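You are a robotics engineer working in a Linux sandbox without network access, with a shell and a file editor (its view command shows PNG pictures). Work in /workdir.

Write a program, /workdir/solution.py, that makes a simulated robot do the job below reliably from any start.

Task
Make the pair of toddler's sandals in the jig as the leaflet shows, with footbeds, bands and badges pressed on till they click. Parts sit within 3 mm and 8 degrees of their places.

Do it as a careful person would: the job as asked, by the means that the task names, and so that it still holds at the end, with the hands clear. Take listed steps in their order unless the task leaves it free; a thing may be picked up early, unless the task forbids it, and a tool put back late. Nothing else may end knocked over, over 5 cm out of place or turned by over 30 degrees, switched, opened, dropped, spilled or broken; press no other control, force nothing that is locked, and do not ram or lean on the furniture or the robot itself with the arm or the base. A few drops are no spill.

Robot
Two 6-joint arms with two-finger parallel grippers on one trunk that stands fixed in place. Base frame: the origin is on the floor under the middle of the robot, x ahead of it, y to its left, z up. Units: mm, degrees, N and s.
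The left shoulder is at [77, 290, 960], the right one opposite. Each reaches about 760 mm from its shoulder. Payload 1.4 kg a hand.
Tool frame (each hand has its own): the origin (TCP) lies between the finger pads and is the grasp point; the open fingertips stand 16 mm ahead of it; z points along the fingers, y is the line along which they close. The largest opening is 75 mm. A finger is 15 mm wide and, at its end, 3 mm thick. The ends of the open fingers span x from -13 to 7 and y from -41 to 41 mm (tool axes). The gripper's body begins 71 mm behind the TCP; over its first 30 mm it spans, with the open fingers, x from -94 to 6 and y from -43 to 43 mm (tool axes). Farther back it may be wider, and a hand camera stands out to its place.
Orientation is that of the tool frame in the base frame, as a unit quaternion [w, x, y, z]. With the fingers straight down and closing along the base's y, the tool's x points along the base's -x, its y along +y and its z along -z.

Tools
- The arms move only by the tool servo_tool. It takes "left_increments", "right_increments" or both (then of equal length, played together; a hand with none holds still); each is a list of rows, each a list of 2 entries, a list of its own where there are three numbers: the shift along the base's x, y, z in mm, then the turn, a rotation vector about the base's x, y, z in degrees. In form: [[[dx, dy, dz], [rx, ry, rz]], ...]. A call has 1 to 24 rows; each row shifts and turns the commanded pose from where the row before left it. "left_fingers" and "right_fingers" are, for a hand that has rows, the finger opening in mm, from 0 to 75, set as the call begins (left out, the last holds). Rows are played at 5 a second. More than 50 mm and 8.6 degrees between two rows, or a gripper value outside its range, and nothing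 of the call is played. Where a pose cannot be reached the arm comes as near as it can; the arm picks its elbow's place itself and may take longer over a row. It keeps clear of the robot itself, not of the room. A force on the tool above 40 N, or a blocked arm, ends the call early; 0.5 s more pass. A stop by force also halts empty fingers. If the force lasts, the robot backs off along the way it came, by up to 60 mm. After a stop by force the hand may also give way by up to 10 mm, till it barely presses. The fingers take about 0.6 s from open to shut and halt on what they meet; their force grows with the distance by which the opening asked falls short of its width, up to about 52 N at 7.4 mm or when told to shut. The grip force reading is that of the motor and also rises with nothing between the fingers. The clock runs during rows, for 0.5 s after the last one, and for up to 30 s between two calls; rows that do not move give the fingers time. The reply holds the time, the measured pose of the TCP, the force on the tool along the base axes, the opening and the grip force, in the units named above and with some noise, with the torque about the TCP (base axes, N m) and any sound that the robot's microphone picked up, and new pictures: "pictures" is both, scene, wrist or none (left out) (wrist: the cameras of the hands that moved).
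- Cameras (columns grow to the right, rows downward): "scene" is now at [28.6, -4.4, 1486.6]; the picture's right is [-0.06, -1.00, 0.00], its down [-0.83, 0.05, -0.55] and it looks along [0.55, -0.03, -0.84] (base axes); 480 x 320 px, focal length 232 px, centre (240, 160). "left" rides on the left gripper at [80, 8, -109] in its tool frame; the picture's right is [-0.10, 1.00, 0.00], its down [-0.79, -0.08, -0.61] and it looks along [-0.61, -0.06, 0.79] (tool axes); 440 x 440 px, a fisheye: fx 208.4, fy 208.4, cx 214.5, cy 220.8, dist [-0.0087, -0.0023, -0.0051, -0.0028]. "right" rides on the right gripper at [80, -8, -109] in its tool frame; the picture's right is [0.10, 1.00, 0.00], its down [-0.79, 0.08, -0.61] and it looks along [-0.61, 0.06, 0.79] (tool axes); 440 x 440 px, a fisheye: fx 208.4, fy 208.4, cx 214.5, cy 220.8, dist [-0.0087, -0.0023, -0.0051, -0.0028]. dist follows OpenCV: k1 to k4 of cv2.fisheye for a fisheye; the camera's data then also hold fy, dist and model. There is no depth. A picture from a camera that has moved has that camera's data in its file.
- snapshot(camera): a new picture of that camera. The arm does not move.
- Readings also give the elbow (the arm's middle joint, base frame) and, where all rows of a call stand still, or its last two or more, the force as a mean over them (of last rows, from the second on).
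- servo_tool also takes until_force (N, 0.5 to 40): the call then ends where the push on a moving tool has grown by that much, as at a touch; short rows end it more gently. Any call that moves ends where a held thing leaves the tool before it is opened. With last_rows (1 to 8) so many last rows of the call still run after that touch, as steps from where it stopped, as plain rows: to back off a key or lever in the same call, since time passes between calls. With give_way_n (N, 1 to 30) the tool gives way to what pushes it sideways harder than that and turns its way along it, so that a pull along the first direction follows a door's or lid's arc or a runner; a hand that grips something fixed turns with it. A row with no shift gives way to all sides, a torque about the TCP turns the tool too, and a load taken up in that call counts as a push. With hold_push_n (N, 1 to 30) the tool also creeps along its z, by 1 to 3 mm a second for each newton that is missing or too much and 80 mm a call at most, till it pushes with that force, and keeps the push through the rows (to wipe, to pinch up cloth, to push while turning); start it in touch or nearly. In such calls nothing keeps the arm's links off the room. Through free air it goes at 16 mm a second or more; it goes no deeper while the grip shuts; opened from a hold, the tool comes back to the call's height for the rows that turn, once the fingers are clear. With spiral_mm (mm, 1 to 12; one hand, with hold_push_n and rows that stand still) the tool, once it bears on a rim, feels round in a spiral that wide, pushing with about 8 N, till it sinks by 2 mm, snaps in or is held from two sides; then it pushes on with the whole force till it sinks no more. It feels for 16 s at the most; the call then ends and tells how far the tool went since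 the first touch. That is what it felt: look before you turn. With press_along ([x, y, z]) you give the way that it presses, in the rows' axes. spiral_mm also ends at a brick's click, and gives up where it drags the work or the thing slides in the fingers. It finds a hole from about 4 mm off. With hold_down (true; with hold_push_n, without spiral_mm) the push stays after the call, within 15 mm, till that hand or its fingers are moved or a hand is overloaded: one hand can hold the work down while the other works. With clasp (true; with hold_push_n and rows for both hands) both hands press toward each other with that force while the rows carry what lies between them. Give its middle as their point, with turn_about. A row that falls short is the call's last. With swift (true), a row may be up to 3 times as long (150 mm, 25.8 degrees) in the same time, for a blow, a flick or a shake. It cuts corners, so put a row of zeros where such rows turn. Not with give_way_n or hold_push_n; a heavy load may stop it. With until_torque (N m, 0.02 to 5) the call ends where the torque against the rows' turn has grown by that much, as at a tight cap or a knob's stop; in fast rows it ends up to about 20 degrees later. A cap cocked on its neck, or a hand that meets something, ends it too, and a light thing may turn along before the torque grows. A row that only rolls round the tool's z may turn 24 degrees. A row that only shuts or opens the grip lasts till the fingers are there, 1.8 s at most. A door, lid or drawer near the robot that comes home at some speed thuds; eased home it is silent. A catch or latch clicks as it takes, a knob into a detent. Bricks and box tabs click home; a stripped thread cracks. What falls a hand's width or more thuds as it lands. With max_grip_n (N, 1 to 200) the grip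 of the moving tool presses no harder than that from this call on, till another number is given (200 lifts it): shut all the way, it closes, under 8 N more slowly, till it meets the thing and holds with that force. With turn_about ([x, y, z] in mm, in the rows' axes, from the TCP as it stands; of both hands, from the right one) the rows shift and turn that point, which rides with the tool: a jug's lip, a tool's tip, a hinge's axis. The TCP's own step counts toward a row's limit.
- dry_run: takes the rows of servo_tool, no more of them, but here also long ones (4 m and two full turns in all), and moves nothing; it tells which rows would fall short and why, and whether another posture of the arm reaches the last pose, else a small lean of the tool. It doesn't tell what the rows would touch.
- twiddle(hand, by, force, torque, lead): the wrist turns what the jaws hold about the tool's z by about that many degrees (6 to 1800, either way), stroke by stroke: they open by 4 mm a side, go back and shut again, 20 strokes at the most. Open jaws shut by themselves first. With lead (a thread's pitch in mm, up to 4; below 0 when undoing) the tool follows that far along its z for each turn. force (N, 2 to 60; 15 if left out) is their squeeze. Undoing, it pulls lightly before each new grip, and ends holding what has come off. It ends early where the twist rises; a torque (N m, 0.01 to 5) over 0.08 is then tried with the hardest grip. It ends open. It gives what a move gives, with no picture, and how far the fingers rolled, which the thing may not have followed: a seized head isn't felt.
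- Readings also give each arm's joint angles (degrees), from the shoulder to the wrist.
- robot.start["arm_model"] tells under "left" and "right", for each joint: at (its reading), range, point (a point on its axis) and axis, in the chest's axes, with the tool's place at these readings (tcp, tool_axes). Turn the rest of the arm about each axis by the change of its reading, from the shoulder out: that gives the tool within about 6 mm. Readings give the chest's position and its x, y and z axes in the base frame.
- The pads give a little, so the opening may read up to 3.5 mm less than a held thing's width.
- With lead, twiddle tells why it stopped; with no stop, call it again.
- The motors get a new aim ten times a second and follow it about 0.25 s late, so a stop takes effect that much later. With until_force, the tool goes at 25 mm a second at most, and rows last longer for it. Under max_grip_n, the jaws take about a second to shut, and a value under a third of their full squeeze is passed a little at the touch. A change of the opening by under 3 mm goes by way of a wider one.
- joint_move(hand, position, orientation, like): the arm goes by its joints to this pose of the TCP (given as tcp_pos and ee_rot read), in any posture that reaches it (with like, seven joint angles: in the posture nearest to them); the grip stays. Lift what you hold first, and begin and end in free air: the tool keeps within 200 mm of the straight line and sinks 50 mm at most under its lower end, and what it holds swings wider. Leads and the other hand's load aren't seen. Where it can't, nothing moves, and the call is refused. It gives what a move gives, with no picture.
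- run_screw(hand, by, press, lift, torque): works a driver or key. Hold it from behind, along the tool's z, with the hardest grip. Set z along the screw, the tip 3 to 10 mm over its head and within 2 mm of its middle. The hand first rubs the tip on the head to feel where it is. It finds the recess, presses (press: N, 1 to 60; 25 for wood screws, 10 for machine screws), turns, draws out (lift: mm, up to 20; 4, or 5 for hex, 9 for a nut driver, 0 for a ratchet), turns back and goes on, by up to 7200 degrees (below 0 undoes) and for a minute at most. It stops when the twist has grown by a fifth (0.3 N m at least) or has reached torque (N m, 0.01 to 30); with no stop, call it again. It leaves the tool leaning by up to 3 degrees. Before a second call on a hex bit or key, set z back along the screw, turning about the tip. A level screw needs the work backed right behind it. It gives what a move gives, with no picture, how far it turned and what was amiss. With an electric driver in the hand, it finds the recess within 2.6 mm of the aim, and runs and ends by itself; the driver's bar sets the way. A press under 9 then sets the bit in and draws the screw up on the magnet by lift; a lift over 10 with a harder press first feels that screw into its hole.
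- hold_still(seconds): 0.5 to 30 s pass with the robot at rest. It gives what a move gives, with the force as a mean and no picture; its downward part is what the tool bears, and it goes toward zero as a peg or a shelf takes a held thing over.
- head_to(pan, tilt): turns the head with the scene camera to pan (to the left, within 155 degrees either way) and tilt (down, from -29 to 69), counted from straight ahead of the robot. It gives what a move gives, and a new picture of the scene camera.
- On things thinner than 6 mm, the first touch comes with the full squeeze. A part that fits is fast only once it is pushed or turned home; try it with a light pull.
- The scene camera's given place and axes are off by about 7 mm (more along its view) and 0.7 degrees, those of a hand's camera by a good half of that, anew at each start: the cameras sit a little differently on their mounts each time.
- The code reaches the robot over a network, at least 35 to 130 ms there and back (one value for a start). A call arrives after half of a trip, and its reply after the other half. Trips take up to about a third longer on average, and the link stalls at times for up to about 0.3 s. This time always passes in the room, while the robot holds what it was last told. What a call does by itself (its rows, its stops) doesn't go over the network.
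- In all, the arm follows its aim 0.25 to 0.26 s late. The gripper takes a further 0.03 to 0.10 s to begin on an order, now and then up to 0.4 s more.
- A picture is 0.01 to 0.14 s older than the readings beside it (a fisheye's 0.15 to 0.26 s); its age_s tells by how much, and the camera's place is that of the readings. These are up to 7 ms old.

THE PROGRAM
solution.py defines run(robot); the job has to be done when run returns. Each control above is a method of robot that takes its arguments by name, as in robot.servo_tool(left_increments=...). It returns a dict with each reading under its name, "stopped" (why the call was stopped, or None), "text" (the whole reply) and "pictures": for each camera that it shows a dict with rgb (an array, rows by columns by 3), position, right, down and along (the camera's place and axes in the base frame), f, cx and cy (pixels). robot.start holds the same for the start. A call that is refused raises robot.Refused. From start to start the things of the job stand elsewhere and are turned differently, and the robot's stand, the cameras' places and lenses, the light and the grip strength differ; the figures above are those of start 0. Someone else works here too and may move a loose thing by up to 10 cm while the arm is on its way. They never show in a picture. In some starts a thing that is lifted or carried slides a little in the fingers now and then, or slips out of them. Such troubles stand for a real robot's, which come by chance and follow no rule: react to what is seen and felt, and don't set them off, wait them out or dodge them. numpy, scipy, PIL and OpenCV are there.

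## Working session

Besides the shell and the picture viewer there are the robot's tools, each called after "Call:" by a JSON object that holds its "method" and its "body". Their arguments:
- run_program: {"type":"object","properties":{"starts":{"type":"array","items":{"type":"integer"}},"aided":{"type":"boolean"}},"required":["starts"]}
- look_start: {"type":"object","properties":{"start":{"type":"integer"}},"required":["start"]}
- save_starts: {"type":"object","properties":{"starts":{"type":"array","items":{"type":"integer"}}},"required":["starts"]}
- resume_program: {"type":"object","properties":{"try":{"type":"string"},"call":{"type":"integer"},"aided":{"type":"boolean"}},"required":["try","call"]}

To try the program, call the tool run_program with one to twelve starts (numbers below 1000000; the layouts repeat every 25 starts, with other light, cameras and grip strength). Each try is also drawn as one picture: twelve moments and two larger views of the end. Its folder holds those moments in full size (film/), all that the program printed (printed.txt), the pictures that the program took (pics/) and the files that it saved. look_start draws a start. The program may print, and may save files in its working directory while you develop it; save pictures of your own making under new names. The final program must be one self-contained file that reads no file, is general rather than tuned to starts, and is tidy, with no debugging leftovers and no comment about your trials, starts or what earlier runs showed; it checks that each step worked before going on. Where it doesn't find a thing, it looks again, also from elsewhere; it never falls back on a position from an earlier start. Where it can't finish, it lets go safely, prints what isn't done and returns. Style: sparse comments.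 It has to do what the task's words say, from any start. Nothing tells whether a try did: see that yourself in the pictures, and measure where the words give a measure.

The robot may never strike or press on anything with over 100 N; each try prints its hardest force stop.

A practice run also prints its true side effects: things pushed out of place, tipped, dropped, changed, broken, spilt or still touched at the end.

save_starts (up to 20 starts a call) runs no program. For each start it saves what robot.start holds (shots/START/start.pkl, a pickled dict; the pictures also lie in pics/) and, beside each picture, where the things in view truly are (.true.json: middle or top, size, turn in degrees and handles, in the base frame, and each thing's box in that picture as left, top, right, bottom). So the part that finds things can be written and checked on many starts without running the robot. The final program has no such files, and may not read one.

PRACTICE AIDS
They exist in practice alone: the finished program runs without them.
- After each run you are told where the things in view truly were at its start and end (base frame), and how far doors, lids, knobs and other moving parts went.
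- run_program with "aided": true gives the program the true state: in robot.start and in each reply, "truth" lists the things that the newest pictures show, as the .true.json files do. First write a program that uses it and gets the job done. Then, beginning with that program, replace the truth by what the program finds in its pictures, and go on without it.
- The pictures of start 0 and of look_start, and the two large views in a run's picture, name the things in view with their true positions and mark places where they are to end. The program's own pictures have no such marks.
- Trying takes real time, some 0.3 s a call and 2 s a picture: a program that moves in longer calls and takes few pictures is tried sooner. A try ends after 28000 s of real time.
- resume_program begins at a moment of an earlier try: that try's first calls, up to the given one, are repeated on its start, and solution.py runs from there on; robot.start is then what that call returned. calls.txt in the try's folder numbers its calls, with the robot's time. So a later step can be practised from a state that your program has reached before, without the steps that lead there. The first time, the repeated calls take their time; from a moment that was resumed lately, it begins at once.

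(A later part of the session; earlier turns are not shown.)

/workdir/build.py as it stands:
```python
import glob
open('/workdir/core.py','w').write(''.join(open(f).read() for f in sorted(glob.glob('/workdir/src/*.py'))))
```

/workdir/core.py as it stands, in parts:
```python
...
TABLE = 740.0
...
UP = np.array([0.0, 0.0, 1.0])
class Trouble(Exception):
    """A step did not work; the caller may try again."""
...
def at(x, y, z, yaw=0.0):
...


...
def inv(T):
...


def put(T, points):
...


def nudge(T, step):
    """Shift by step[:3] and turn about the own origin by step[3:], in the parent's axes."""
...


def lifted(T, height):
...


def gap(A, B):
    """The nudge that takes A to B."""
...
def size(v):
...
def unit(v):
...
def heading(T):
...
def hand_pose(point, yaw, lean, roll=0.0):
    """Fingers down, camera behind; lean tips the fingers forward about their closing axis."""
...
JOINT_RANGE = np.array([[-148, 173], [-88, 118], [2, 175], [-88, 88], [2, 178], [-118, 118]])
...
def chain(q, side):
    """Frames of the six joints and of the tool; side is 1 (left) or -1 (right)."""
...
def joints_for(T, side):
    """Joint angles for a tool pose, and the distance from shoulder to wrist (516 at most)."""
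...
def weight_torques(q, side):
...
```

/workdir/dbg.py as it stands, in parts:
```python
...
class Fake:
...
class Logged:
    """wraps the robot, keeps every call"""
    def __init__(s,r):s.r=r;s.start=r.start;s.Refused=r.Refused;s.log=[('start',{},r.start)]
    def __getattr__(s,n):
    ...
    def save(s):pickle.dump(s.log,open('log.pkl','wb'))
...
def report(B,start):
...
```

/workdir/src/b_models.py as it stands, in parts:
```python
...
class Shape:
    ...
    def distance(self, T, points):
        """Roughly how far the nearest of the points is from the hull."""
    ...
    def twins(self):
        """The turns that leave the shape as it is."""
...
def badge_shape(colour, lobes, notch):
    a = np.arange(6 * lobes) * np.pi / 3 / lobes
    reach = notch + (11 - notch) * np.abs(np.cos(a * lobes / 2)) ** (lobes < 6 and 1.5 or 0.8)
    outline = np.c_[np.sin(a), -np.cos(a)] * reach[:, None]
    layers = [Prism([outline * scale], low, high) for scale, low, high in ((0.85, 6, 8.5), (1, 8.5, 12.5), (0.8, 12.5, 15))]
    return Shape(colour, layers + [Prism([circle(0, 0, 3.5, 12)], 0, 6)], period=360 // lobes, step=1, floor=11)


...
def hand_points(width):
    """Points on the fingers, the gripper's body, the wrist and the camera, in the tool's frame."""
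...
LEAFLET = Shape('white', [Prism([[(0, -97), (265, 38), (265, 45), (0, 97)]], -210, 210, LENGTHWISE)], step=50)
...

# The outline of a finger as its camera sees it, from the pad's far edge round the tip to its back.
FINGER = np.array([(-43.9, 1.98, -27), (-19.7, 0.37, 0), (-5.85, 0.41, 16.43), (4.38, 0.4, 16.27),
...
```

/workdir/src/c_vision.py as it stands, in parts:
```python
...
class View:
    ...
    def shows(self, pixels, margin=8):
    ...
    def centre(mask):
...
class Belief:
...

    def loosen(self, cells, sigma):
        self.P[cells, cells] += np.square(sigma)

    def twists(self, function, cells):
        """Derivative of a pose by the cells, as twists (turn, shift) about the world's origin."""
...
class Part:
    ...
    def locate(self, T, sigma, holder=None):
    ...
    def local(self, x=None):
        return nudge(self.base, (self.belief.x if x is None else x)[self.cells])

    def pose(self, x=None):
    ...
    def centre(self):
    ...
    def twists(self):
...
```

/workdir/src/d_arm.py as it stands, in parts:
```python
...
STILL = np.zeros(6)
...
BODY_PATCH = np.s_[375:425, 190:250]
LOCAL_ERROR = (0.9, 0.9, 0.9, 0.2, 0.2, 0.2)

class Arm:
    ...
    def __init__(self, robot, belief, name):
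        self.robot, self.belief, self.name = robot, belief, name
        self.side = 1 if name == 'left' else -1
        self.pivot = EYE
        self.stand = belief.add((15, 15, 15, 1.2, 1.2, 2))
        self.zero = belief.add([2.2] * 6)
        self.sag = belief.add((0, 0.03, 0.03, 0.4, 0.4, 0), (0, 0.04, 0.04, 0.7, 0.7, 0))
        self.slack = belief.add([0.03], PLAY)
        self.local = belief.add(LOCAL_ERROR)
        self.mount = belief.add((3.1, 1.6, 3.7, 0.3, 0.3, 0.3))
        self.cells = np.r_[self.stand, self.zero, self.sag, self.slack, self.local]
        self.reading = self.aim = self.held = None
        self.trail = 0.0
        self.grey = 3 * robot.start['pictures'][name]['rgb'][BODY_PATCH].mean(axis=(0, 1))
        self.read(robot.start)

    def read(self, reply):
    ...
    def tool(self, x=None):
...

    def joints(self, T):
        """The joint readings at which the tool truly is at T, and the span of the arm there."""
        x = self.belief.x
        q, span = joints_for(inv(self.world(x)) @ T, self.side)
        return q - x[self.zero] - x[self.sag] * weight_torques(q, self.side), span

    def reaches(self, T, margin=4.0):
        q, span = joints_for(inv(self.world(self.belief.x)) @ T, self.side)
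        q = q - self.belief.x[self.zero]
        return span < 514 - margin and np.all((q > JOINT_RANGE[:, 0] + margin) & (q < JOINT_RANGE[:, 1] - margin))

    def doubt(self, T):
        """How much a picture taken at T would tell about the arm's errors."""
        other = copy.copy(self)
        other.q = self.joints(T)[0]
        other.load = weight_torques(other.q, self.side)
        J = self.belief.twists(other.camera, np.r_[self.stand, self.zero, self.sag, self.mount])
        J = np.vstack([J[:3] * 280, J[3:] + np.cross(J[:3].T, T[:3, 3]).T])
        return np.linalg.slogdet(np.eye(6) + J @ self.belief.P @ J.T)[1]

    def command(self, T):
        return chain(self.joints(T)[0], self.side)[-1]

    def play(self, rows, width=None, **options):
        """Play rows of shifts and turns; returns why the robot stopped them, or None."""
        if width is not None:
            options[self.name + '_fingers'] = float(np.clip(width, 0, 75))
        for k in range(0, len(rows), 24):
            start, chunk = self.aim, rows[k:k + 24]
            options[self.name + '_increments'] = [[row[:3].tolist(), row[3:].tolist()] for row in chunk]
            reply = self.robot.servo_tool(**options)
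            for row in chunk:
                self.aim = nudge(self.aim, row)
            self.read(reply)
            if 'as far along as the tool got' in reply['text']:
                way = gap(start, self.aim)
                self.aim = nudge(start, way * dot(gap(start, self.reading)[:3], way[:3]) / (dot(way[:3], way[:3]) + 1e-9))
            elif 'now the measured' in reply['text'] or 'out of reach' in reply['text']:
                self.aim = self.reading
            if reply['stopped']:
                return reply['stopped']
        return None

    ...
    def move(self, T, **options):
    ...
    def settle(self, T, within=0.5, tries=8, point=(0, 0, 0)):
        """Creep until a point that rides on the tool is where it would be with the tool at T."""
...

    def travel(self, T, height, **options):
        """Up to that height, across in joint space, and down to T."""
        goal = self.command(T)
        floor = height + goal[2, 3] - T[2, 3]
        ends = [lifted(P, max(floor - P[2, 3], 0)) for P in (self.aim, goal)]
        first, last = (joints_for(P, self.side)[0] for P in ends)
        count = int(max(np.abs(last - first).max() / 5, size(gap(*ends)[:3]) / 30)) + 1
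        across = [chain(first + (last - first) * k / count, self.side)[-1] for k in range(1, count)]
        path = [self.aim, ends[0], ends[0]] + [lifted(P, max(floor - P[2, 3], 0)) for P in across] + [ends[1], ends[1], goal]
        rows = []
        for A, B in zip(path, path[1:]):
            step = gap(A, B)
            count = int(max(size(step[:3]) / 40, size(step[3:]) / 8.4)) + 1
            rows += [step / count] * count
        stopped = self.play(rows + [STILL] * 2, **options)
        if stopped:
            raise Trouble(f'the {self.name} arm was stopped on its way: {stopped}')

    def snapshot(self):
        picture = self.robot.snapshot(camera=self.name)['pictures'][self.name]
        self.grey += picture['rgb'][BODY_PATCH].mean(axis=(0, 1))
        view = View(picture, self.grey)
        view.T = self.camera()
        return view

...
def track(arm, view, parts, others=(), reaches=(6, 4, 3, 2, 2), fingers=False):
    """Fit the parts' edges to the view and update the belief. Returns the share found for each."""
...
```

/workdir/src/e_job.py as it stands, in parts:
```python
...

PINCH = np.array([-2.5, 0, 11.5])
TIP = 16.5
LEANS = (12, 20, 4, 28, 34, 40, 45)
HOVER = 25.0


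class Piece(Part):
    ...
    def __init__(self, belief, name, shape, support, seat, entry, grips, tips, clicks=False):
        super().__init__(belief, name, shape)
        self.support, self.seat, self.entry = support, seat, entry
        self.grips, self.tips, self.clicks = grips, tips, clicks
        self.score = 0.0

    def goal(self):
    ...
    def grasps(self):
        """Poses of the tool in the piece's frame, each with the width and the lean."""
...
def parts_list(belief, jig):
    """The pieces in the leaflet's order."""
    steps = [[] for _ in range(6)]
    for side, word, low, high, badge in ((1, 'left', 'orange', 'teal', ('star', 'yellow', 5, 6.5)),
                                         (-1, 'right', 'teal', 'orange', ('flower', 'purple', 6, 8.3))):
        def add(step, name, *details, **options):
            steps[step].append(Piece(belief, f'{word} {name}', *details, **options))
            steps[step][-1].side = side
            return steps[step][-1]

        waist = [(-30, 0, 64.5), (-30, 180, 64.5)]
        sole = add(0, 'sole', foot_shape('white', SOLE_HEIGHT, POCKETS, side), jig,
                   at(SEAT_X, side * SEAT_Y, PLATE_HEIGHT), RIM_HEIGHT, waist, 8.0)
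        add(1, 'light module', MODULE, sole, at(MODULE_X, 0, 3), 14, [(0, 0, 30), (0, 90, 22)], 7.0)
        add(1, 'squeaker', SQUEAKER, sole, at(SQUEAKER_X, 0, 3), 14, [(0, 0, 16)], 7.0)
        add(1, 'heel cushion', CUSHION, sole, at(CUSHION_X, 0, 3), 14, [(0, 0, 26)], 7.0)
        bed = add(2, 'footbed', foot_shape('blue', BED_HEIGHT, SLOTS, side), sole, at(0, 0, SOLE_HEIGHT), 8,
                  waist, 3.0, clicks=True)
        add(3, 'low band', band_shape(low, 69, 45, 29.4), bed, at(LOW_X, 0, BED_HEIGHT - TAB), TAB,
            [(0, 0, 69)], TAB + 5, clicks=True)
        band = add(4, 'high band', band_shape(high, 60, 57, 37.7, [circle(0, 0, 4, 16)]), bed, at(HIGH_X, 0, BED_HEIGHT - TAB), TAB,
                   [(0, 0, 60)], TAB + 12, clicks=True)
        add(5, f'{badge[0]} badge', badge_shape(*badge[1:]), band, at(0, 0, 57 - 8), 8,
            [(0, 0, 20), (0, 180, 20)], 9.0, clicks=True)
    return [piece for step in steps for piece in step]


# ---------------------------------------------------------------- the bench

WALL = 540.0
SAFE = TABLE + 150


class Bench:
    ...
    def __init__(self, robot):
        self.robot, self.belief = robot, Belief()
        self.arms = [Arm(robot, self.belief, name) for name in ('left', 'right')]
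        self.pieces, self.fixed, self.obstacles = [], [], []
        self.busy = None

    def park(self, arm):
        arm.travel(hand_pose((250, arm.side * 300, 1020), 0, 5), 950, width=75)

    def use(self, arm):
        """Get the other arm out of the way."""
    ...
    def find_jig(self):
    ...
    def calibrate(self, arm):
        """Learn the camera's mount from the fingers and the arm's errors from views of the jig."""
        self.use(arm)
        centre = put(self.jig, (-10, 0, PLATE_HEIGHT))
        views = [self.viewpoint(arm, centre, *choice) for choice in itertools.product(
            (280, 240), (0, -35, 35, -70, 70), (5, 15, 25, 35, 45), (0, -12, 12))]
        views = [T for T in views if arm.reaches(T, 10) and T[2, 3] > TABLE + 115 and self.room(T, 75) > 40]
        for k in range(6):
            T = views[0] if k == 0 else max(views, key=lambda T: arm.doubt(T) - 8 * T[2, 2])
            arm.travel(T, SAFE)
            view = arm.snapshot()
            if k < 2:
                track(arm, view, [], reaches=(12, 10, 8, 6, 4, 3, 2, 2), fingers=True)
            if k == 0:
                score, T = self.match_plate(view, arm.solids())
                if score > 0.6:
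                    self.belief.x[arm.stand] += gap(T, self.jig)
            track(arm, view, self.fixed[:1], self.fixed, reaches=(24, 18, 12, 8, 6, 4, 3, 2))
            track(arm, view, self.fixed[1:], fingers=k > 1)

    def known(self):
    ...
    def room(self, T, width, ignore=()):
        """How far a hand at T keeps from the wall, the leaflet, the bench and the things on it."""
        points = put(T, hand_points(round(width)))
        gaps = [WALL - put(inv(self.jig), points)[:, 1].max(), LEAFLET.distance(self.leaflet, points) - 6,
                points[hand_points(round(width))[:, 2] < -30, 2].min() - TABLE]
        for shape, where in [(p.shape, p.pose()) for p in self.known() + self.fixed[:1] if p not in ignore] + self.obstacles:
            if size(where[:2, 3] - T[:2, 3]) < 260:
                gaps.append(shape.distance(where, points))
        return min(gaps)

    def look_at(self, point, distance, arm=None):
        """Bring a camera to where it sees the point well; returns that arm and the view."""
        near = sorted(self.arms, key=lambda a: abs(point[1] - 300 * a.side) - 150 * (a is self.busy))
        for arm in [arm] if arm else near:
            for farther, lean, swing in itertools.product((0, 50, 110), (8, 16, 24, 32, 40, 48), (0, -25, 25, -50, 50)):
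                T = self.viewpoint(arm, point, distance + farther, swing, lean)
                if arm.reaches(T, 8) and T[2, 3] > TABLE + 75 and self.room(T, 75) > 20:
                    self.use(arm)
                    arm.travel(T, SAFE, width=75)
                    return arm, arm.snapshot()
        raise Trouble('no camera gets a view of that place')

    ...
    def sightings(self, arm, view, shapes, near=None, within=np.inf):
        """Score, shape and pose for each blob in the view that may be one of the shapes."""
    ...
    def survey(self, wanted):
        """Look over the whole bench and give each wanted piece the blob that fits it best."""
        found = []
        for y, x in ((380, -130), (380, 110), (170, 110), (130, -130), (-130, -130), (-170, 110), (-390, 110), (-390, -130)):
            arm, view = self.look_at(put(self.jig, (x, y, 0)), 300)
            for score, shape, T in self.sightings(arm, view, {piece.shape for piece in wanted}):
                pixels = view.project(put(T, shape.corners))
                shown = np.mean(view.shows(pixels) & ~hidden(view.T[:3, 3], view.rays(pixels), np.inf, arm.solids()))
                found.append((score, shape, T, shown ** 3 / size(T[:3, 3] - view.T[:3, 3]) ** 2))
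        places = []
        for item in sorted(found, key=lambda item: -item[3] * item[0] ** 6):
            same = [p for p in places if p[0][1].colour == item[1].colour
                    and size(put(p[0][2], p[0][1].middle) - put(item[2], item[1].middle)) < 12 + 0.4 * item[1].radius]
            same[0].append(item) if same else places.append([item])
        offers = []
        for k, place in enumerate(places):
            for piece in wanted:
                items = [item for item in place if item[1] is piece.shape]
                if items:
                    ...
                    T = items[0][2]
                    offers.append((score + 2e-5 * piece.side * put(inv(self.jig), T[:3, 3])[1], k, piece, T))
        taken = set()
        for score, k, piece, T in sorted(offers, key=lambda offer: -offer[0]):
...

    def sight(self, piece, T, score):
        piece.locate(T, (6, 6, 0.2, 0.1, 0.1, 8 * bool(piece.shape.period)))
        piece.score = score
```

View /workdir/v/a.png

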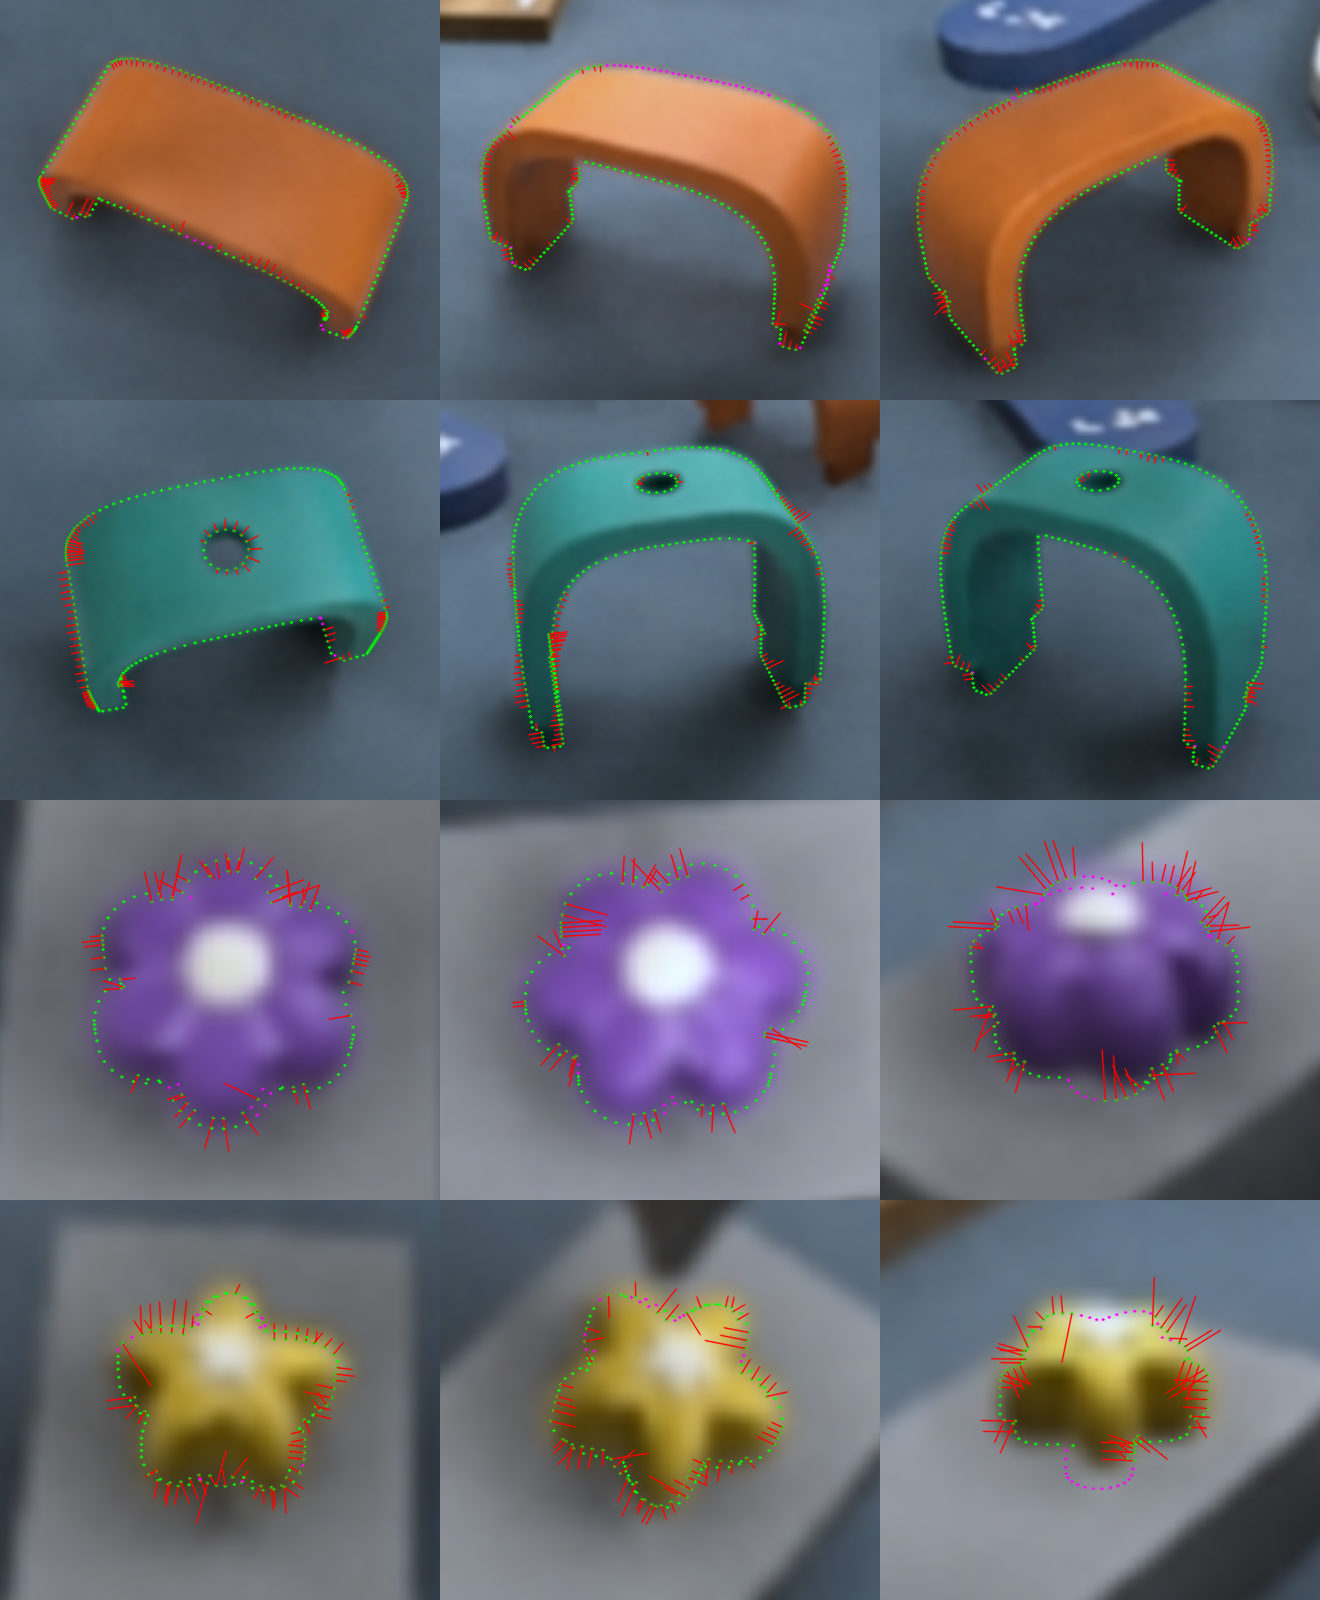

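```bash
cd /workdir && python3 - <<'E'
p='/workdir/src/c_vision.py';s=open(p).read()
s=s.replace('''        return nudge(self.base, (self.belief.x if x is None else x)[self.cells])
''','''        pivot = PINCH if self.holder else self.base[:3, 3]
        return nudge(pose(pivot), (self.belief.x if x is None else x)[self.cells]) @ pose(-pivot) @ self.base
''')
s=s.replace('''    def loosen(self, cells, sigma):''','''    def save(self):
        return self.x.copy(), self.P.copy()

    def restore(self, saved):
        self.x, self.P = saved[0].copy(), saved[1].copy()

    def loosen(self, cells, sigma):''')
open(p,'w').write(s)
p='/workdir/src/b_models.py';s=open(p).read()
s=s.replace('''# The outline of a finger''','''PINCH = np.array([-2.5, 0, 11.5])
TIP = 16.5
# The outline of a finger''')
open(p,'w').write(s)

p='/workdir/src/d_arm.py';s=open(p).read()
a=s.index('    def reaches(');b=s.index('    def doubt(')
s=s[:a]+'''    def follows(self, P, margin=2.0):
        """Whether a command is within the joints' ranges and clear of the robot's own platform."""
        q, span = joints_for(P, self.side)
        if span > 514 - margin or np.any((q < JOINT_RANGE[:, 0] + margin) | (q > JOINT_RANGE[:, 1] - margin)):
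            return False
        x, y, z = put(P, hand_points(75)).T
        return not np.any((x < 166 + margin) & (np.abs(y) < 450) & (z < 858) | (np.hypot(x - 60, np.abs(y) - 300) < 82))

    def reaches(self, T, margin=4.0):
        return joints_for(T, self.side)[1] < 545 and self.follows(self.command(T, True), margin)

'''+s[b:]
s=s.replace('''    def command(self, T):
        return chain(self.joints(T)[0], self.side)[-1]
''','''    def command(self, T):
        """The pose that the readings show while the tool truly is at T."""
        q = joints_for(T, self.side)[0]
        return chain(q, self.side)[-1] @ inv(self.posed(q).tool()) @ T
''')
s=s.replace('''        other = copy.copy(self)
        other.q = self.joints(T)[0]
        other.load = weight_torques(other.q, self.side)
        J = self.belief.twists(other.camera,''','''        J = self.belief.twists(self.posed(self.joints(T)[0]).camera,''')
s=s.replace('''    def joints(self, T):''','''    def posed(self, q):
        other = copy.copy(self)
        other.q, other.load = q, weight_torques(q, self.side)
        return other

    def joints(self, T):''')
s=s.replace("self.command(T, True)","self.command(T)")
s=s.replace('''                self.aim = self.reading
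            if reply['stopped']:
                return reply['stopped']
''','''                self.aim = self.reading
            if reply['stopped'] or 'out of reach' in reply['text']:
                return reply['stopped'] or 'out of reach'
''')
s=s.replace('''            self.read(reply)
''','''            self.read(reply)
            self.clicks += 'click' in reply['text']
''')
s=s.replace("self.trail = 0.0\n","self.trail, self.clicks = 0.0, 0\n")
a=s.index('    def travel(');b=s.index('    def snapshot(')
s=s[:a]+'''    def eased(self, P, clear):
        """A command near P, leaned or drawn in or out, that the arm can follow in the clear."""
        outward = unit(np.r_[P[:2, 3] - (60, 300 * self.side), 0])
        for shift, lean in DETOURS:
            Q = nudge(P, np.r_[outward * shift, np.cross(outward, UP) * lean])
            if self.follows(Q, 3) and clear(Q):
                return Q
        return P

    def travel(self, T, height, clear, **options):
        """Up to that height, across in joint space, and down to T."""
        goal = self.command(T)
        floor = height + goal[2, 3] - T[2, 3]
        first, last = (joints_for(P, self.side)[0] for P in (self.aim, goal))
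        count = int(max(np.abs(last - first).max() / 5, size(gap(self.aim, goal)[:3]) / 30)) + 1
        way = [chain(q, self.side)[-1] for q in np.linspace(first, last, count + 1)]
        way = [self.eased(lifted(P, max(floor - P[2, 3], 0)), clear) for P in way]
        path = [self.aim, way[0], *way, way[-1], goal]
        rows = []
        for A, B in zip(path, path[1:]):
            step = gap(A, B)
            count = int(max(size(step[:3]) / 40, size(step[3:]) / 8.4)) + 1
            rows += [step / count] * count
        stopped = self.play(rows + [STILL] * 2, **options)
        if stopped:
            raise Trouble(f'the {self.name} arm was stopped on its way: {stopped}')

    def lag(self):
        """How far the tool is above its command; it grows as the tool bears on something."""
        return self.reading[2, 3] - self.aim[2, 3]

'''+s[b:]
s=s.replace('''LOCAL_ERROR =''','''DETOURS = sorted(itertools.product(range(-200, 81, 10), range(-40, 41, 5)), key=lambda d: np.hypot(d[0], 2.5 * d[1]))
LOCAL_ERROR =''')
open(p,'w').write(s)

s=open('/workdir/src/e_job.py').read()
a=s.index('# ---------------------------------------------------------------- the bench')
parts,bench=s[:a],s[a:]
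parts=parts.replace('''PINCH = np.array([-2.5, 0, 11.5])
TIP = 16.5
LEANS = (12, 20, 4, 28, 34, 40, 45)
HOVER = 25.0
''','''LEANS = (12, 20, 4, 28, -5, 34, 40, 45, -14)
''')
parts=parts.replace("RIM_HEIGHT, waist, 8.0)","RIM_HEIGHT, waist, 8.5)")
parts=parts.replace('''at(0, 0, 57 - 8), 8,
            [(0, 0, 20), (0, 180, 20)], 9.0''','''at(0, 0, 57 - 5.5), 5.5,
            [(0, 0, 21), (0, 180, 21)], 7.5''')
open('/workdir/src/e_parts.py','w').write(parts)
bench=bench.replace("SAFE = TABLE + 150\n","")
bench=bench.replace('''        arm.travel(hand_pose((250, arm.side * 300, 1020), 0, 5), 950, width=75)
''','''        self.go(arm, hand_pose((260, arm.side * 300, 1000), 0, 5), width=75)

    def go(self, arm, T, **options):
        """Take the hand to T over everything on the bench and round the leaflet."""
        tops = [put(p.pose(), p.shape.corners)[:, 2].max() for p in self.known() if not p.holder]
        load = put(arm.held.local(), arm.held.shape.corners) if arm.held else np.zeros((0, 3))
        points = np.vstack([hand_points(75), load])
        hang = T[2, 3] - put(T, points)[:, 2].min()
        arm.travel(T, max(tops + [TABLE + 65]) + 25 + hang, lambda P: self.inside(put(P, points)) > 15, **options)

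    def inside(self, points):
        """How far the points keep from the wall and the leaflet."""
        if self.jig is None:
            return np.inf
        return min(WALL - put(inv(self.jig), points)[:, 1].max(), LEAFLET.distance(self.leaflet, points) - 6)
''')
bench=bench.replace("self.busy = None","self.busy = self.jig = self.leaflet = None")
bench=bench.replace("arm.travel(T, SAFE)","self.go(arm, T)").replace("arm.travel(T, SAFE, width=75)","self.go(arm, T, width=75)")
bench=bench.replace('''        gaps = [WALL - put(inv(self.jig), points)[:, 1].max(), LEAFLET.distance(self.leaflet, points) - 6,
                points''','''        gaps = [self.inside(points), points''')
bench=bench.replace('''        offers = []
''','''        flowers = [place[0][2][:2, 3] for place in places if place[0][1].colour == 'purple']
        offers = []
''')
bench=bench.replace('''                    offers.append(''','''                    if piece.shape.floor:
                        # The badges stand side by side in their holder.
                        score += 0.3 * any(abs(size(T[:2, 3] - flower) - BADGE_SPACING) < 9 for flower in flowers)
                    offers.append(''')
bench=bench.replace("WALL = 540.0\n","WALL = 540.0\nBADGE_SPACING = 61.0\n")
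bench=bench.rstrip()+'''

    def confirm(self, arm, view, piece):
        """Fit a loose piece to the view, where it is believed to lie or else where its colour shows."""
        saved, others = self.belief.save(), self.known() + self.fixed
        near = size(piece.centre()[:2] - self.jig[:2, 3]) < 260
        parts = [piece] + self.fixed[:1] * near
        share = track(arm, view, parts, others, (9, 6, 4, 3, 2, 2))[piece] or 0
        say('confirm', piece.name, share, piece.centre())
        if share > 0.6:
            return
        self.belief.restore(saved)
        rivals = [p.centre() for p in self.known() if p is not piece and p.shape.colour == piece.shape.colour]
        found = [item for item in self.sightings(arm, view, [piece.shape], piece.centre(), 170)
                 if all(size(put(item[2], piece.shape.middle) - rival) > 18 for rival in rivals)]
        if found:
            score, _, T = max(found, key=lambda item: item[0])
            self.sight(piece, T, score)
            share = track(arm, view, parts, others, (9, 6, 4, 3, 2, 2))[piece] or 0
            say('confirm again', piece.name, score, share, piece.centre())
            if share > 0.5:
                return
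            self.belief.restore(saved)
        piece.base = None
        raise Trouble(f'the {piece.name} is not where it was')


'''
open('/workdir/src/f_bench.py','w').write(bench)
import os;os.remove('/workdir/src/e_job.py')
E
cat > src/g_work.py <<'E'
# ---------------------------------------------------------------- the work

HOVER = 22.0
IN_HAND = (0.5, 0.25, 0.5, 0.5, 0.6, 0.5)


class Worker(Bench):
    """Picks the pieces, sets them in their places and presses them home."""

    def cost(self, arm, T, width, ignore):
        """How awkward it is to have the hand at T; infinite where it cannot be there."""
        if not (arm.reaches(T) and arm.reaches(lifted(T, 55))):
            return np.inf
        room = self.room(T, width, ignore)
        q, span = arm.joints(T)
        return np.inf if room < 1 else 6 / min(room, 12) + (q[5] / 110) ** 2 + max(span - 480, 0) / 30

    def cheapest(self, arm, where, piece, G, width, ignore):
        """The best of the piece's twin poses at a place for the grasp G, and its cost."""
        return min(((self.cost(arm, where @ twin @ G, width, ignore), where @ twin) for twin in piece.shape.twins()),
                   key=lambda item: item[0])

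    def stack(self, piece):
        """The piece and all that it will rest on."""
        return [piece] + (self.stack(piece.support) if isinstance(piece, Piece) else [])

    def plan(self, piece):
        """The best arm and grasp that bring the piece to its place in one go."""
        plans = []
        for arm, (G, width, lean) in itertools.product(self.arms, piece.grasps()):
            start, where = self.cheapest(arm, piece.pose(), piece, G, opening(width), [piece])
            if start < np.inf:
                end = self.cheapest(arm, piece.goal(), piece, G, min(width + 8, 75), self.stack(piece))[0]
                plans.append((start + end + abs(lean - 14) / 15, arm, inv(piece.pose()) @ where @ G, width))
        best = min(plans, key=lambda plan: plan[0], default=(np.inf,))
        return best[1:] if best[0] < np.inf else None

    def pick(self, piece, arm, G, width):
        self.use(arm)
        above = piece.shape.height - piece.tips
        T = piece.pose() @ G
        self.go(arm, lifted(T, above + HOVER), width=opening(width))
        for height in (above + 4, 0):
            self.confirm(arm, arm.snapshot(), piece)
            moved = gap(T, piece.pose() @ G)
            if size(moved[:3]) > 15 or size(moved[3:]) > 12:
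                raise Trouble(f'the {piece.name} has been moved')
            if not height:
                arm.settle(lifted(piece.pose() @ G, above + 4), 1.0)
            stopped = arm.move(lifted(piece.pose() @ G, height), until_force=12)
            say('pick', height, stopped, gap(arm.tool(), lifted(piece.pose() @ G, height)), arm.lag())
            if stopped:
                raise Trouble(f'the fingers met something beside the {piece.name}')
        arm.settle(piece.pose() @ G, 0.6)
        arm.play([STILL], width=0)
        say('grip', arm.width, width, gap(arm.tool(), piece.pose() @ G))
        if not -6 < arm.width - width < 3:
            raise Trouble(f'the fingers missed the {piece.name}')
        # The pads centre the piece and square it up; it keeps its place along them.
        off = gap(pose(PINCH), inv(arm.tool()) @ piece.pose() @ G @ pose(PINCH)) * (1, 0, 1, 0, 1, 0)
        piece.locate(nudge(pose(PINCH), off) @ pose(-PINCH) @ inv(G), IN_HAND, arm)
        arm.held, arm.holding = piece, arm.width
        arm.shift((0, 0, 30))
        self.check_hold(arm, arm.snapshot())

    def check_hold(self, arm, view):
        """See that the piece is still in the fingers, and where."""
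        piece = arm.held
        if arm.width < arm.holding - 6:
            raise Trouble(f'the {piece.name} slipped out')
        saved, before = self.belief.save(), put(piece.local(), piece.shape.corners)
        self.belief.loosen(piece.cells, (4, 0.3, 4, 1, 6, 1))
        loose = track(arm, view, [piece], reaches=(14, 10, 7, 5, 3, 2, 2))[piece] or 0
        slid, after = size(put(piece.local(), piece.shape.corners) - before).max(), self.belief.save()
        step = self.belief.x[piece.cells].copy()
        self.belief.restore(saved)
        tight = track(arm, view, [piece], reaches=(3, 2, 2))[piece] or 0
        say('hold', piece.name, arm.width, 'loose', loose, step, 'slid', slid, 'tight', tight, self.belief.x[piece.cells])
        if loose > tight + 0.08:
            self.belief.restore(after)

    def watch(self, arm, reaches=(5, 4, 3, 2, 2)):
        """Look at the held piece and at the work under it."""
        view = arm.snapshot()
        self.check_hold(arm, view)
        parts = self.fixed + [p for p in self.pieces if p.done and p.grips[0][2] > 50 and not p.covered]
        shares = track(arm, view, parts, self.known(), reaches)
        say('watch', {p.name: s and round(float(s), 2) for p, s in shares.items()}, self.belief.x[arm.local])

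    def place(self, piece):
        arm = piece.holder
        where = self.cheapest(arm, piece.goal(), piece, inv(piece.local()), min(arm.width + 8, 75), self.stack(piece))[1]
        twin = inv(piece.goal()) @ where

        def target(height):
            return lifted(piece.goal() @ twin, height) @ inv(piece.local())

        def miss():
            return gap(piece.pose(), piece.goal() @ twin) * -1

        self.go(arm, target(piece.entry + HOVER))
        self.watch(arm, (9, 6, 4, 3, 2, 2))
        arm.move(target(piece.entry + 5))
        arm.settle(target(piece.entry + 4), 0.8, point=piece.local()[:3, 3])
        self.watch(arm)
        free = arm.lag()
        for height in (2.5, 1):
            arm.settle(target(piece.entry + height), 0.35, point=piece.local()[:3, 3])
            say('near', miss(), arm.lag(), arm.force)
        free = arm.lag()
        for _ in range(20):
            floor = 0 if piece.clicks else max(piece.entry - piece.tips + 1.5, 0)
            if miss()[2] < floor + 0.5 and not piece.clicks:
                break
            arm.move(target(miss()[2] - 1.5))
            say('down', miss(), round(arm.lag() - free, 1), arm.force, arm.clicks)
            if arm.lag() - free > 5:
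                break
        if piece.clicks:
            self.watch(arm)
            say('seen', miss())
            for _ in range(8):
                arm.shift((0, 0, -3))
                say('press', miss(), round(arm.lag() - free, 1), arm.force, arm.clicks)
                if arm.lag() - free > 18:
                    break
        arm.shift((0, 0, max(arm.lag() - free - 1, 0)))
        self.watch(arm)
        say('seen', miss())
        self.release(arm)
        piece.locate(piece.goal() @ twin, (0.6, 0.6, 0.5, 0.2, 0.2, 0.7))
        arm.shift((0, 0, piece.shape.height - piece.tips + 15))
        share = track(arm, arm.snapshot(), [piece] + self.fixed, self.known(), (5, 4, 3, 2, 2))[piece]
        say('placed', piece.name, share, miss())
        piece.done = True
        if piece.shape.colour == 'blue':
            piece.support.covered = True

    def release(self, arm):
        piece = arm.held
        arm.play([STILL], width=min(arm.width + 12, 75))
        piece.locate(piece.pose(), (1, 1, 1, 1, 1, 1))
        arm.held = None

    def prepare(self):
        for arm in self.arms:
            self.park(arm)
        self.find_jig()
        for arm in self.arms[::-1]:
            self.calibrate(arm)
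        self.survey(self.pieces)

    def fit(self, piece):
        plan = self.plan(piece)
        if plan is None:
            raise Trouble(f'no grasp brings the {piece.name} to its place')
        say('plan', piece.name, plan[0].name, plan[0].joints(piece.pose() @ plan[1])[0])
        self.pick(piece, *plan)
        self.place(piece)


def opening(width):
    return min(width + 18, 75)


def say(*words):
    print(*(round(float(w), 2) if isinstance(w, float) else w for w in words))
E
python3 - <<'E'
p='/workdir/src/e_parts.py';s=open(p).read()
s=s.replace("        self.score = 0.0\n","        self.score, self.covered = 0.0, False\n")
open(p,'w').write(s)
p='/workdir/src/b_models.py';s=open(p).read()
s=s.replace("period=360 // lobes, step=1","step=1")
open(p,'w').write(s)
p='/workdir/src/f_bench.py';s=open(p).read()
s=s.replace('''        piece.locate(T, (6, 6, 0.2, 0.1, 0.1, 8 * bool(piece.shape.period)))''','''        if piece.shape.floor:
            T = at(*T[:3, 3], heading(self.jig))
        piece.locate(T, (6, 6, 0.2, 0.1, 0.1, 8 * bool(piece.shape.period)))''')
open(p,'w').write(s)
E
cat >> dbg.py <<'E'
import io,os,glob
def dump(W,r,tag):
    """checkpoint for resume_program"""
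    class P(pickle.Pickler):
        def persistent_id(s,o):
            if o is r:return 'robot'
            for n in ('PLATE','HOLDER','LEAFLET','MODULE','SQUEAKER','CUSHION','EYE'):
                if o is getattr(core,n):return n
    n=len(r.log)-1+getattr(r,'base',0)
    with open(f'ck_{n:04d}.pkl','wb') as f:P(f).dump(W)
    print(f'== checkpoint {n} {tag}')
def load(path,r):
    class U(pickle.Unpickler):
        def persistent_load(s,k):return r if k=='robot' else getattr(core,k)
    return U(open(path,'rb')).load()
E
sed -i 's/def __init__(s,r):s.r=r;/def __init__(s,r):s.base=0;s.r=r;/; s/print(.   #.,len(s.log)-1,/print("   #",len(s.log)-1+s.base,/' dbg.py
cat > solution.py <<'E'
import sys; sys.path.insert(0,'/workdir')
from dbg import *
def run(robot):
    r=Logged(robot)
    try:
        W=Worker(r);W.prepare();report(W,4)
        for p in W.pieces:
            dump(W,r,p.name);W.fit(p)
    finally:r.save()
E
python3 build.py && python3 -c "
from dbg import *
S=pickle.load(open('shots/4/start.pkl','rb'));W=Worker(Fake(S));a=W.arms[0]
a.belief.x[a.zero]=[1,2,-2,1,1,2];a.belief.x[a.stand]=[5,5,5,1,1,1]
for T in (hand_pose((400,200,800),10,20),hand_pose((690,300,760),0,45),hand_pose((750,300,760),0,45)):
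    t=time.time();P=a.command(T);print(time.time()-t,gap(a.posed(joints_for(P,1)[0]).tool(),T),a.reaches(T))
"
```

```text
0.0004444122314453125 [-0.32 -0.62 -0.31  0.11 -0.13 -0.04] True
0.0004191398620605469 [-0.52  0.03  0.1   0.17 -0.1   0.03] True
0.0003960132598876953 [-0.33  0.8   0.18  0.17 -0.12  0.03] False
```

Call:
{"method": "run_program", "body": {"starts": [4], "aided": true}}

```text
start 4: the program crashed; ended at 130 s after 50 calls; force stops 0; side effects: none; picture: runs/011_start4/film.png
truly, at the start (base frame, mm): left sandal sole middle [496.0, 248.0, 752.0], turned -89.0 degrees; heel cushion middle [488.0, 502.0, 748.0], turned 16.0 degrees; squeaker middle [438.0, 518.0, 748.0], turned -66.0 degrees; light module middle [604.0, 354.0, 748.0], turned 117.0 degrees; right sandal sole middle [421.0, -128.0, 752.0], turned -95.0 degrees; heel cushion middle [585.0, -405.0, 748.0], turned -98.0 degrees; squeaker middle [624.0, -341.0, 748.0], turned -93.0 degrees; light module middle [339.0, -208.0, 748.0], turned 179.0 degrees; left sandal footbed middle [484.0, 373.0, 747.0], turned -92.0 degrees; orange low sandal band middle [338.0, 287.0, 763.0], turned 158.0 degrees; teal high sandal band middle [305.0, 419.0, 769.0], turned -136.0 degrees; yellow star badge middle [315.0, 19.0, 759.0], turned -90.0 degrees; right sandal footbed middle [508.0, -241.0, 747.0], turned -93.0 degrees; teal low sandal band middle [329.0, -349.0, 763.0], turned 6.0 degrees; orange high sandal band middle [509.0, -409.0, 769.0], turned -47.0 degrees; purple flower badge middle [315.0, 80.0, 759.0], turned -90.0 degrees
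truly, at the end (base frame, mm): left sandal sole middle [496.0, 248.0, 752.0], turned -89.0 degrees; heel cushion middle [488.0, 502.0, 748.0], turned 16.0 degrees; squeaker middle [438.0, 518.0, 748.0], turned -66.0 degrees; light module middle [604.0, 354.0, 748.0], turned 117.0 degrees; right sandal sole middle [421.0, -128.0, 752.0], turned -95.0 degrees; heel cushion middle [585.0, -405.0, 748.0], turned -98.0 degrees; squeaker middle [624.0, -341.0, 748.0], turned -93.0 degrees; light module middle [339.0, -208.0, 748.0], turned 179.0 degrees; left sandal footbed middle [484.0, 373.0, 747.0], turned -92.0 degrees; orange low sandal band middle [338.0, 287.0, 763.0], turned 158.0 degrees; teal high sandal band middle [305.0, 419.0, 769.0], turned -136.0 degrees; yellow star badge middle [315.0, 19.0, 759.0], turned -90.0 degrees; right sandal footbed middle [508.0, -241.0, 747.0], turned -93.0 degrees; teal low sandal band middle [329.0, -349.0, 763.0], turned 6.0 degrees; orange high sandal band middle [509.0, -409.0, 769.0], turned -47.0 degrees; purple flower badge middle [315.0, 80.0, 759.0], turned -90.0 degrees
Traceback (most recent call last):
  File "solution.py", line 6, in run
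    W=Worker(r);W.prepare();report(W,4)
                            ~~~~~~^^^^^
  File "/workdir/dbg.py", line 42, in report
    T=things(start%25);b=[t['centre'] for t in T if 'star' in t['name']][0];J=at(b[0]+176,b[1]+30.6,740)
  File "/workdir/tab.py", line 6, in things
    for t in json.load(open(f'shots/{s}/pics/000_{c}.true.json'))['things']:
                       ~~~~^^^^^^^^^^^^^^^^^^^^^^^^^^^^^^^^^^^^^
FileNotFoundError: [Errno 2] No such file or directory: 'shots/4/pics/000_scene.true.json'
```

```bash
cd /workdir && sed -i "s#f'shots/#f'/workdir/shots/#" tab.py && cat runs/011_start4/printed.txt | head -20; cat runs/011_start4/calls.txt | head -8; cat runs/011_start4/calls.txt | tail -3
```

```text
Traceback (most recent call last):
  File "solution.py", line 6, in run
    W=Worker(r);W.prepare();report(W,4)
                            ~~~~~~^^^^^
  File "/workdir/dbg.py", line 42, in report
    T=things(start%25);b=[t['centre'] for t in T if 'star' in t['name']][0];J=at(b[0]+176,b[1]+30.6,740)
  File "/workdir/tab.py", line 6, in things
    for t in json.load(open(f'shots/{s}/pics/000_{c}.true.json'))['things']:
                       ~~~~^^^^^^^^^^^^^^^^^^^^^^^^^^^^^^^^^^^^^
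FileNotFoundError: [Errno 2] No such file or directory: 'shots/4/pics/000_scene.true.json'
1 3.2 s servo_tool
2 6.3 s servo_tool
3 6.4 s snapshot
4 11.3 s servo_tool
5 11.4 s snapshot
6 17.7 s servo_tool
7 17.8 s snapshot
8 21.7 s servo_tool
48 124.2 s snapshot
49 129.6 s servo_tool
50 129.7 s snapshot
```

Call:
{"method": "run_program", "body": {"starts": [4], "aided": true}}

```text
start 4: the program crashed; ended at 138 s after 53 calls; force stops 0; side effects: none; picture: runs/012_start4/film.png
truly, at the start (base frame, mm): left sandal sole middle [496.0, 248.0, 752.0], turned -89.0 degrees; heel cushion middle [488.0, 502.0, 748.0], turned 16.0 degrees; squeaker middle [438.0, 518.0, 748.0], turned -66.0 degrees; light module middle [604.0, 354.0, 748.0], turned 117.0 degrees; right sandal sole middle [421.0, -128.0, 752.0], turned -95.0 degrees; heel cushion middle [585.0, -405.0, 748.0], turned -98.0 degrees; squeaker middle [624.0, -341.0, 748.0], turned -93.0 degrees; light module middle [339.0, -208.0, 748.0], turned 179.0 degrees; left sandal footbed middle [484.0, 373.0, 747.0], turned -92.0 degrees; orange low sandal band middle [338.0, 287.0, 763.0], turned 158.0 degrees; teal high sandal band middle [305.0, 419.0, 769.0], turned -136.0 degrees; yellow star badge middle [315.0, 19.0, 759.0], turned -90.0 degrees; right sandal footbed middle [508.0, -241.0, 747.0], turned -93.0 degrees; teal low sandal band middle [329.0, -349.0, 763.0], turned 6.0 degrees; orange high sandal band middle [509.0, -409.0, 769.0], turned -47.0 degrees; purple flower badge middle [315.0, 80.0, 759.0], turned -90.0 degrees
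truly, at the end (base frame, mm): left sandal sole middle [496.0, 248.0, 752.0], turned -89.0 degrees; heel cushion middle [488.0, 502.0, 748.0], turned 16.0 degrees; squeaker middle [438.0, 518.0, 748.0], turned -66.0 degrees; light module middle [604.0, 354.0, 748.0], turned 117.0 degrees; right sandal sole middle [421.0, -128.0, 752.0], turned -95.0 degrees; heel cushion middle [585.0, -405.0, 748.0], turned -98.0 degrees; squeaker middle [624.0, -341.0, 748.0], turned -93.0 degrees; light module middle [339.0, -208.0, 748.0], turned 179.0 degrees; left sandal footbed middle [484.0, 373.0, 747.0], turned -92.0 degrees; orange low sandal band middle [338.0, 287.0, 763.0], turned 158.0 degrees; teal high sandal band middle [305.0, 419.0, 769.0], turned -136.0 degrees; yellow star badge middle [315.0, 19.0, 759.0], turned -90.0 degrees; right sandal footbed middle [508.0, -241.0, 747.0], turned -93.0 degrees; teal low sandal band middle [329.0, -349.0, 763.0], turned 6.0 degrees; orange high sandal band middle [509.0, -409.0, 769.0], turned -47.0 degrees; purple flower badge middle [315.0, 80.0, 759.0], turned -90.0 degrees
left sole            0.91 [-1.48  3.13 -3.5 ] 0.0
right sole           0.94 [ 3.34 -1.01 -3.5 ] 1.0
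left light module    0.80 [-0.27  3.81  0.  ] -1.0
left squeaker        0.84 [-0.65  5.38  0.  ] 0.0
left heel cushion    0.92 [-2.25  4.41  0.  ] 0.0
right light module   0.64 [ 3.35 -1.71  0.  ] 0.0
right squeaker       0.77 [5.45 0.72 0.  ] 0.0
right heel cushion   0.87 [ 6.54 -1.05  0.  ] 0.0
left footbed         0.97 [ 1.26  1.43 -0.5 ] 0.0
right footbed        0.96 [-0.38 -1.91 -0.5 ] 2.0
left low band        0.83 [-1.24  0.76 -0.5 ] 0.0
right low band       0.89 [ 4.64 -3.51 -0.5 ] 1.0
left high band       0.91 [-2.78  3.28 -0.5 ] -2.0
right high band      0.89 [ 6.25 -1.59 -0.5 ] 3.0
left star badge      1.03 [ 0.5  -1.17 -0.5 ] 0.0
right flower badge   0.95 [-0.26 -0.41 -0.5 ] 0.0
== checkpoint 50 left sole
plan left sole left [ 7.16 40.21 99.95 25.25 91.29  5.39]
Traceback (most recent call last):
  File "solution.py", line 8, in run
    dump(W,r,p.name);W.fit(p)
                     ~~~~~^^^
  File "/workdir/core.py", line 1259, in fit
    self.pick(piece, *plan)
    ~~~~~~~~~^^^^^^^^^^^^^^
  File "/workdir/core.py", line 1145, in pick
    self.confirm(arm, arm.snapshot(), piece)
    ~~~~~~~~~~~~^^^^^^^^^^^^^^^^^^^^^^^^^^^^
  File "/workdir/core.py", line 1081, in confirm
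    parts = [piece] + self.fixed[:1] * near
                      ~~~~~~~~~~~~~~~^~~~~~
TypeError: can't multiply sequence by non-int of type 'numpy.bool'
```

```bash
cd /workdir && sed -i 's/self.fixed\[:1\] \* near/self.fixed[:int(near)]/' src/f_bench.py && python3 build.py && cat > solution.py <<'E'
import sys; sys.path.insert(0,'/workdir')
from dbg import *
import traceback,contextlib
def run(robot):
    r=Logged(robot)
    with open('out.txt','w',buffering=1) as f,contextlib.redirect_stdout(f):
      try:
        if robot.start.get('time_s',1)>0:
            path=open('/workdir/resume.txt').read().strip();r.base=int(path[-8:-4]);W=load('/workdir/'+path,r)
        else:
            W=Worker(r);W.prepare()
        for p in W.pieces:
            if not p.done:dump(W,r,p.name);W.fit(p)
      except Exception:traceback.print_exc(file=f)
      finally:r.save()
E
echo runs/012_start4/ck_0050.pkl > resume.txt
```

```text
(no output)
```

Call:
{"method": "resume_program", "body": {"try": "012_start4", "call": 50}}

```text
start 4: the program ran to its end; ended at 385 s after 201 calls; force stops 0; side effects: sandal right light is still touched; picture: runs/013_start4/film.png
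truly, at the start (base frame, mm): left sandal sole middle [496.0, 248.0, 752.0], turned -89.0 degrees; heel cushion middle [488.0, 502.0, 748.0], turned 16.0 degrees; squeaker middle [438.0, 518.0, 748.0], turned -66.0 degrees; light module middle [604.0, 354.0, 748.0], turned 117.0 degrees; right sandal sole middle [421.0, -128.0, 752.0], turned -95.0 degrees; heel cushion middle [585.0, -405.0, 748.0], turned -98.0 degrees; squeaker middle [624.0, -341.0, 748.0], turned -93.0 degrees; light module middle [339.0, -208.0, 748.0], turned 179.0 degrees; left sandal footbed middle [484.0, 373.0, 747.0], turned -92.0 degrees; orange low sandal band middle [338.0, 287.0, 763.0], turned 158.0 degrees; teal high sandal band middle [305.0, 419.0, 769.0], turned -136.0 degrees; yellow star badge middle [315.0, 19.0, 759.0], turned -90.0 degrees; right sandal footbed middle [508.0, -241.0, 747.0], turned -93.0 degrees; teal low sandal band middle [329.0, -349.0, 763.0], turned 6.0 degrees; orange high sandal band middle [509.0, -409.0, 769.0], turned -47.0 degrees; purple flower badge middle [315.0, 80.0, 759.0], turned -90.0 degrees
truly, at the end (base frame, mm): left sandal sole middle [492.0, 112.0, 764.0], turned -90.0 degrees; heel cushion middle [435.0, 113.0, 776.0], turned -27.0 degrees; squeaker middle [483.0, 112.0, 773.0], turned -82.0 degrees; light module middle [529.0, 112.0, 774.0], turned 89.0 degrees; right sandal sole middle [492.0, -12.0, 764.0], turned -90.0 degrees; heel cushion middle [585.0, -405.0, 748.0], turned -98.0 degrees; squeaker middle [624.0, -341.0, 748.0], turned -93.0 degrees; light module middle [338.0, -207.0, 800.0], turned 180.0 degrees; left sandal footbed middle [484.0, 373.0, 747.0], turned -92.0 degrees; orange low sandal band middle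 [338.0, 287.0, 763.0], turned 158.0 degrees; teal high sandal band middle [305.0, 419.0, 769.0], turned -136.0 degrees; yellow star badge middle [315.0, 19.0, 759.0], turned -90.0 degrees; right sandal footbed middle [508.0, -241.0, 747.0], turned -93.0 degrees; teal low sandal band middle [329.0, -349.0, 763.0], turned 6.0 degrees; orange high sandal band middle [509.0, -409.0, 769.0], turned -47.0 degrees; purple flower badge middle [315.0, 80.0, 759.0], turned -90.0 degrees
```

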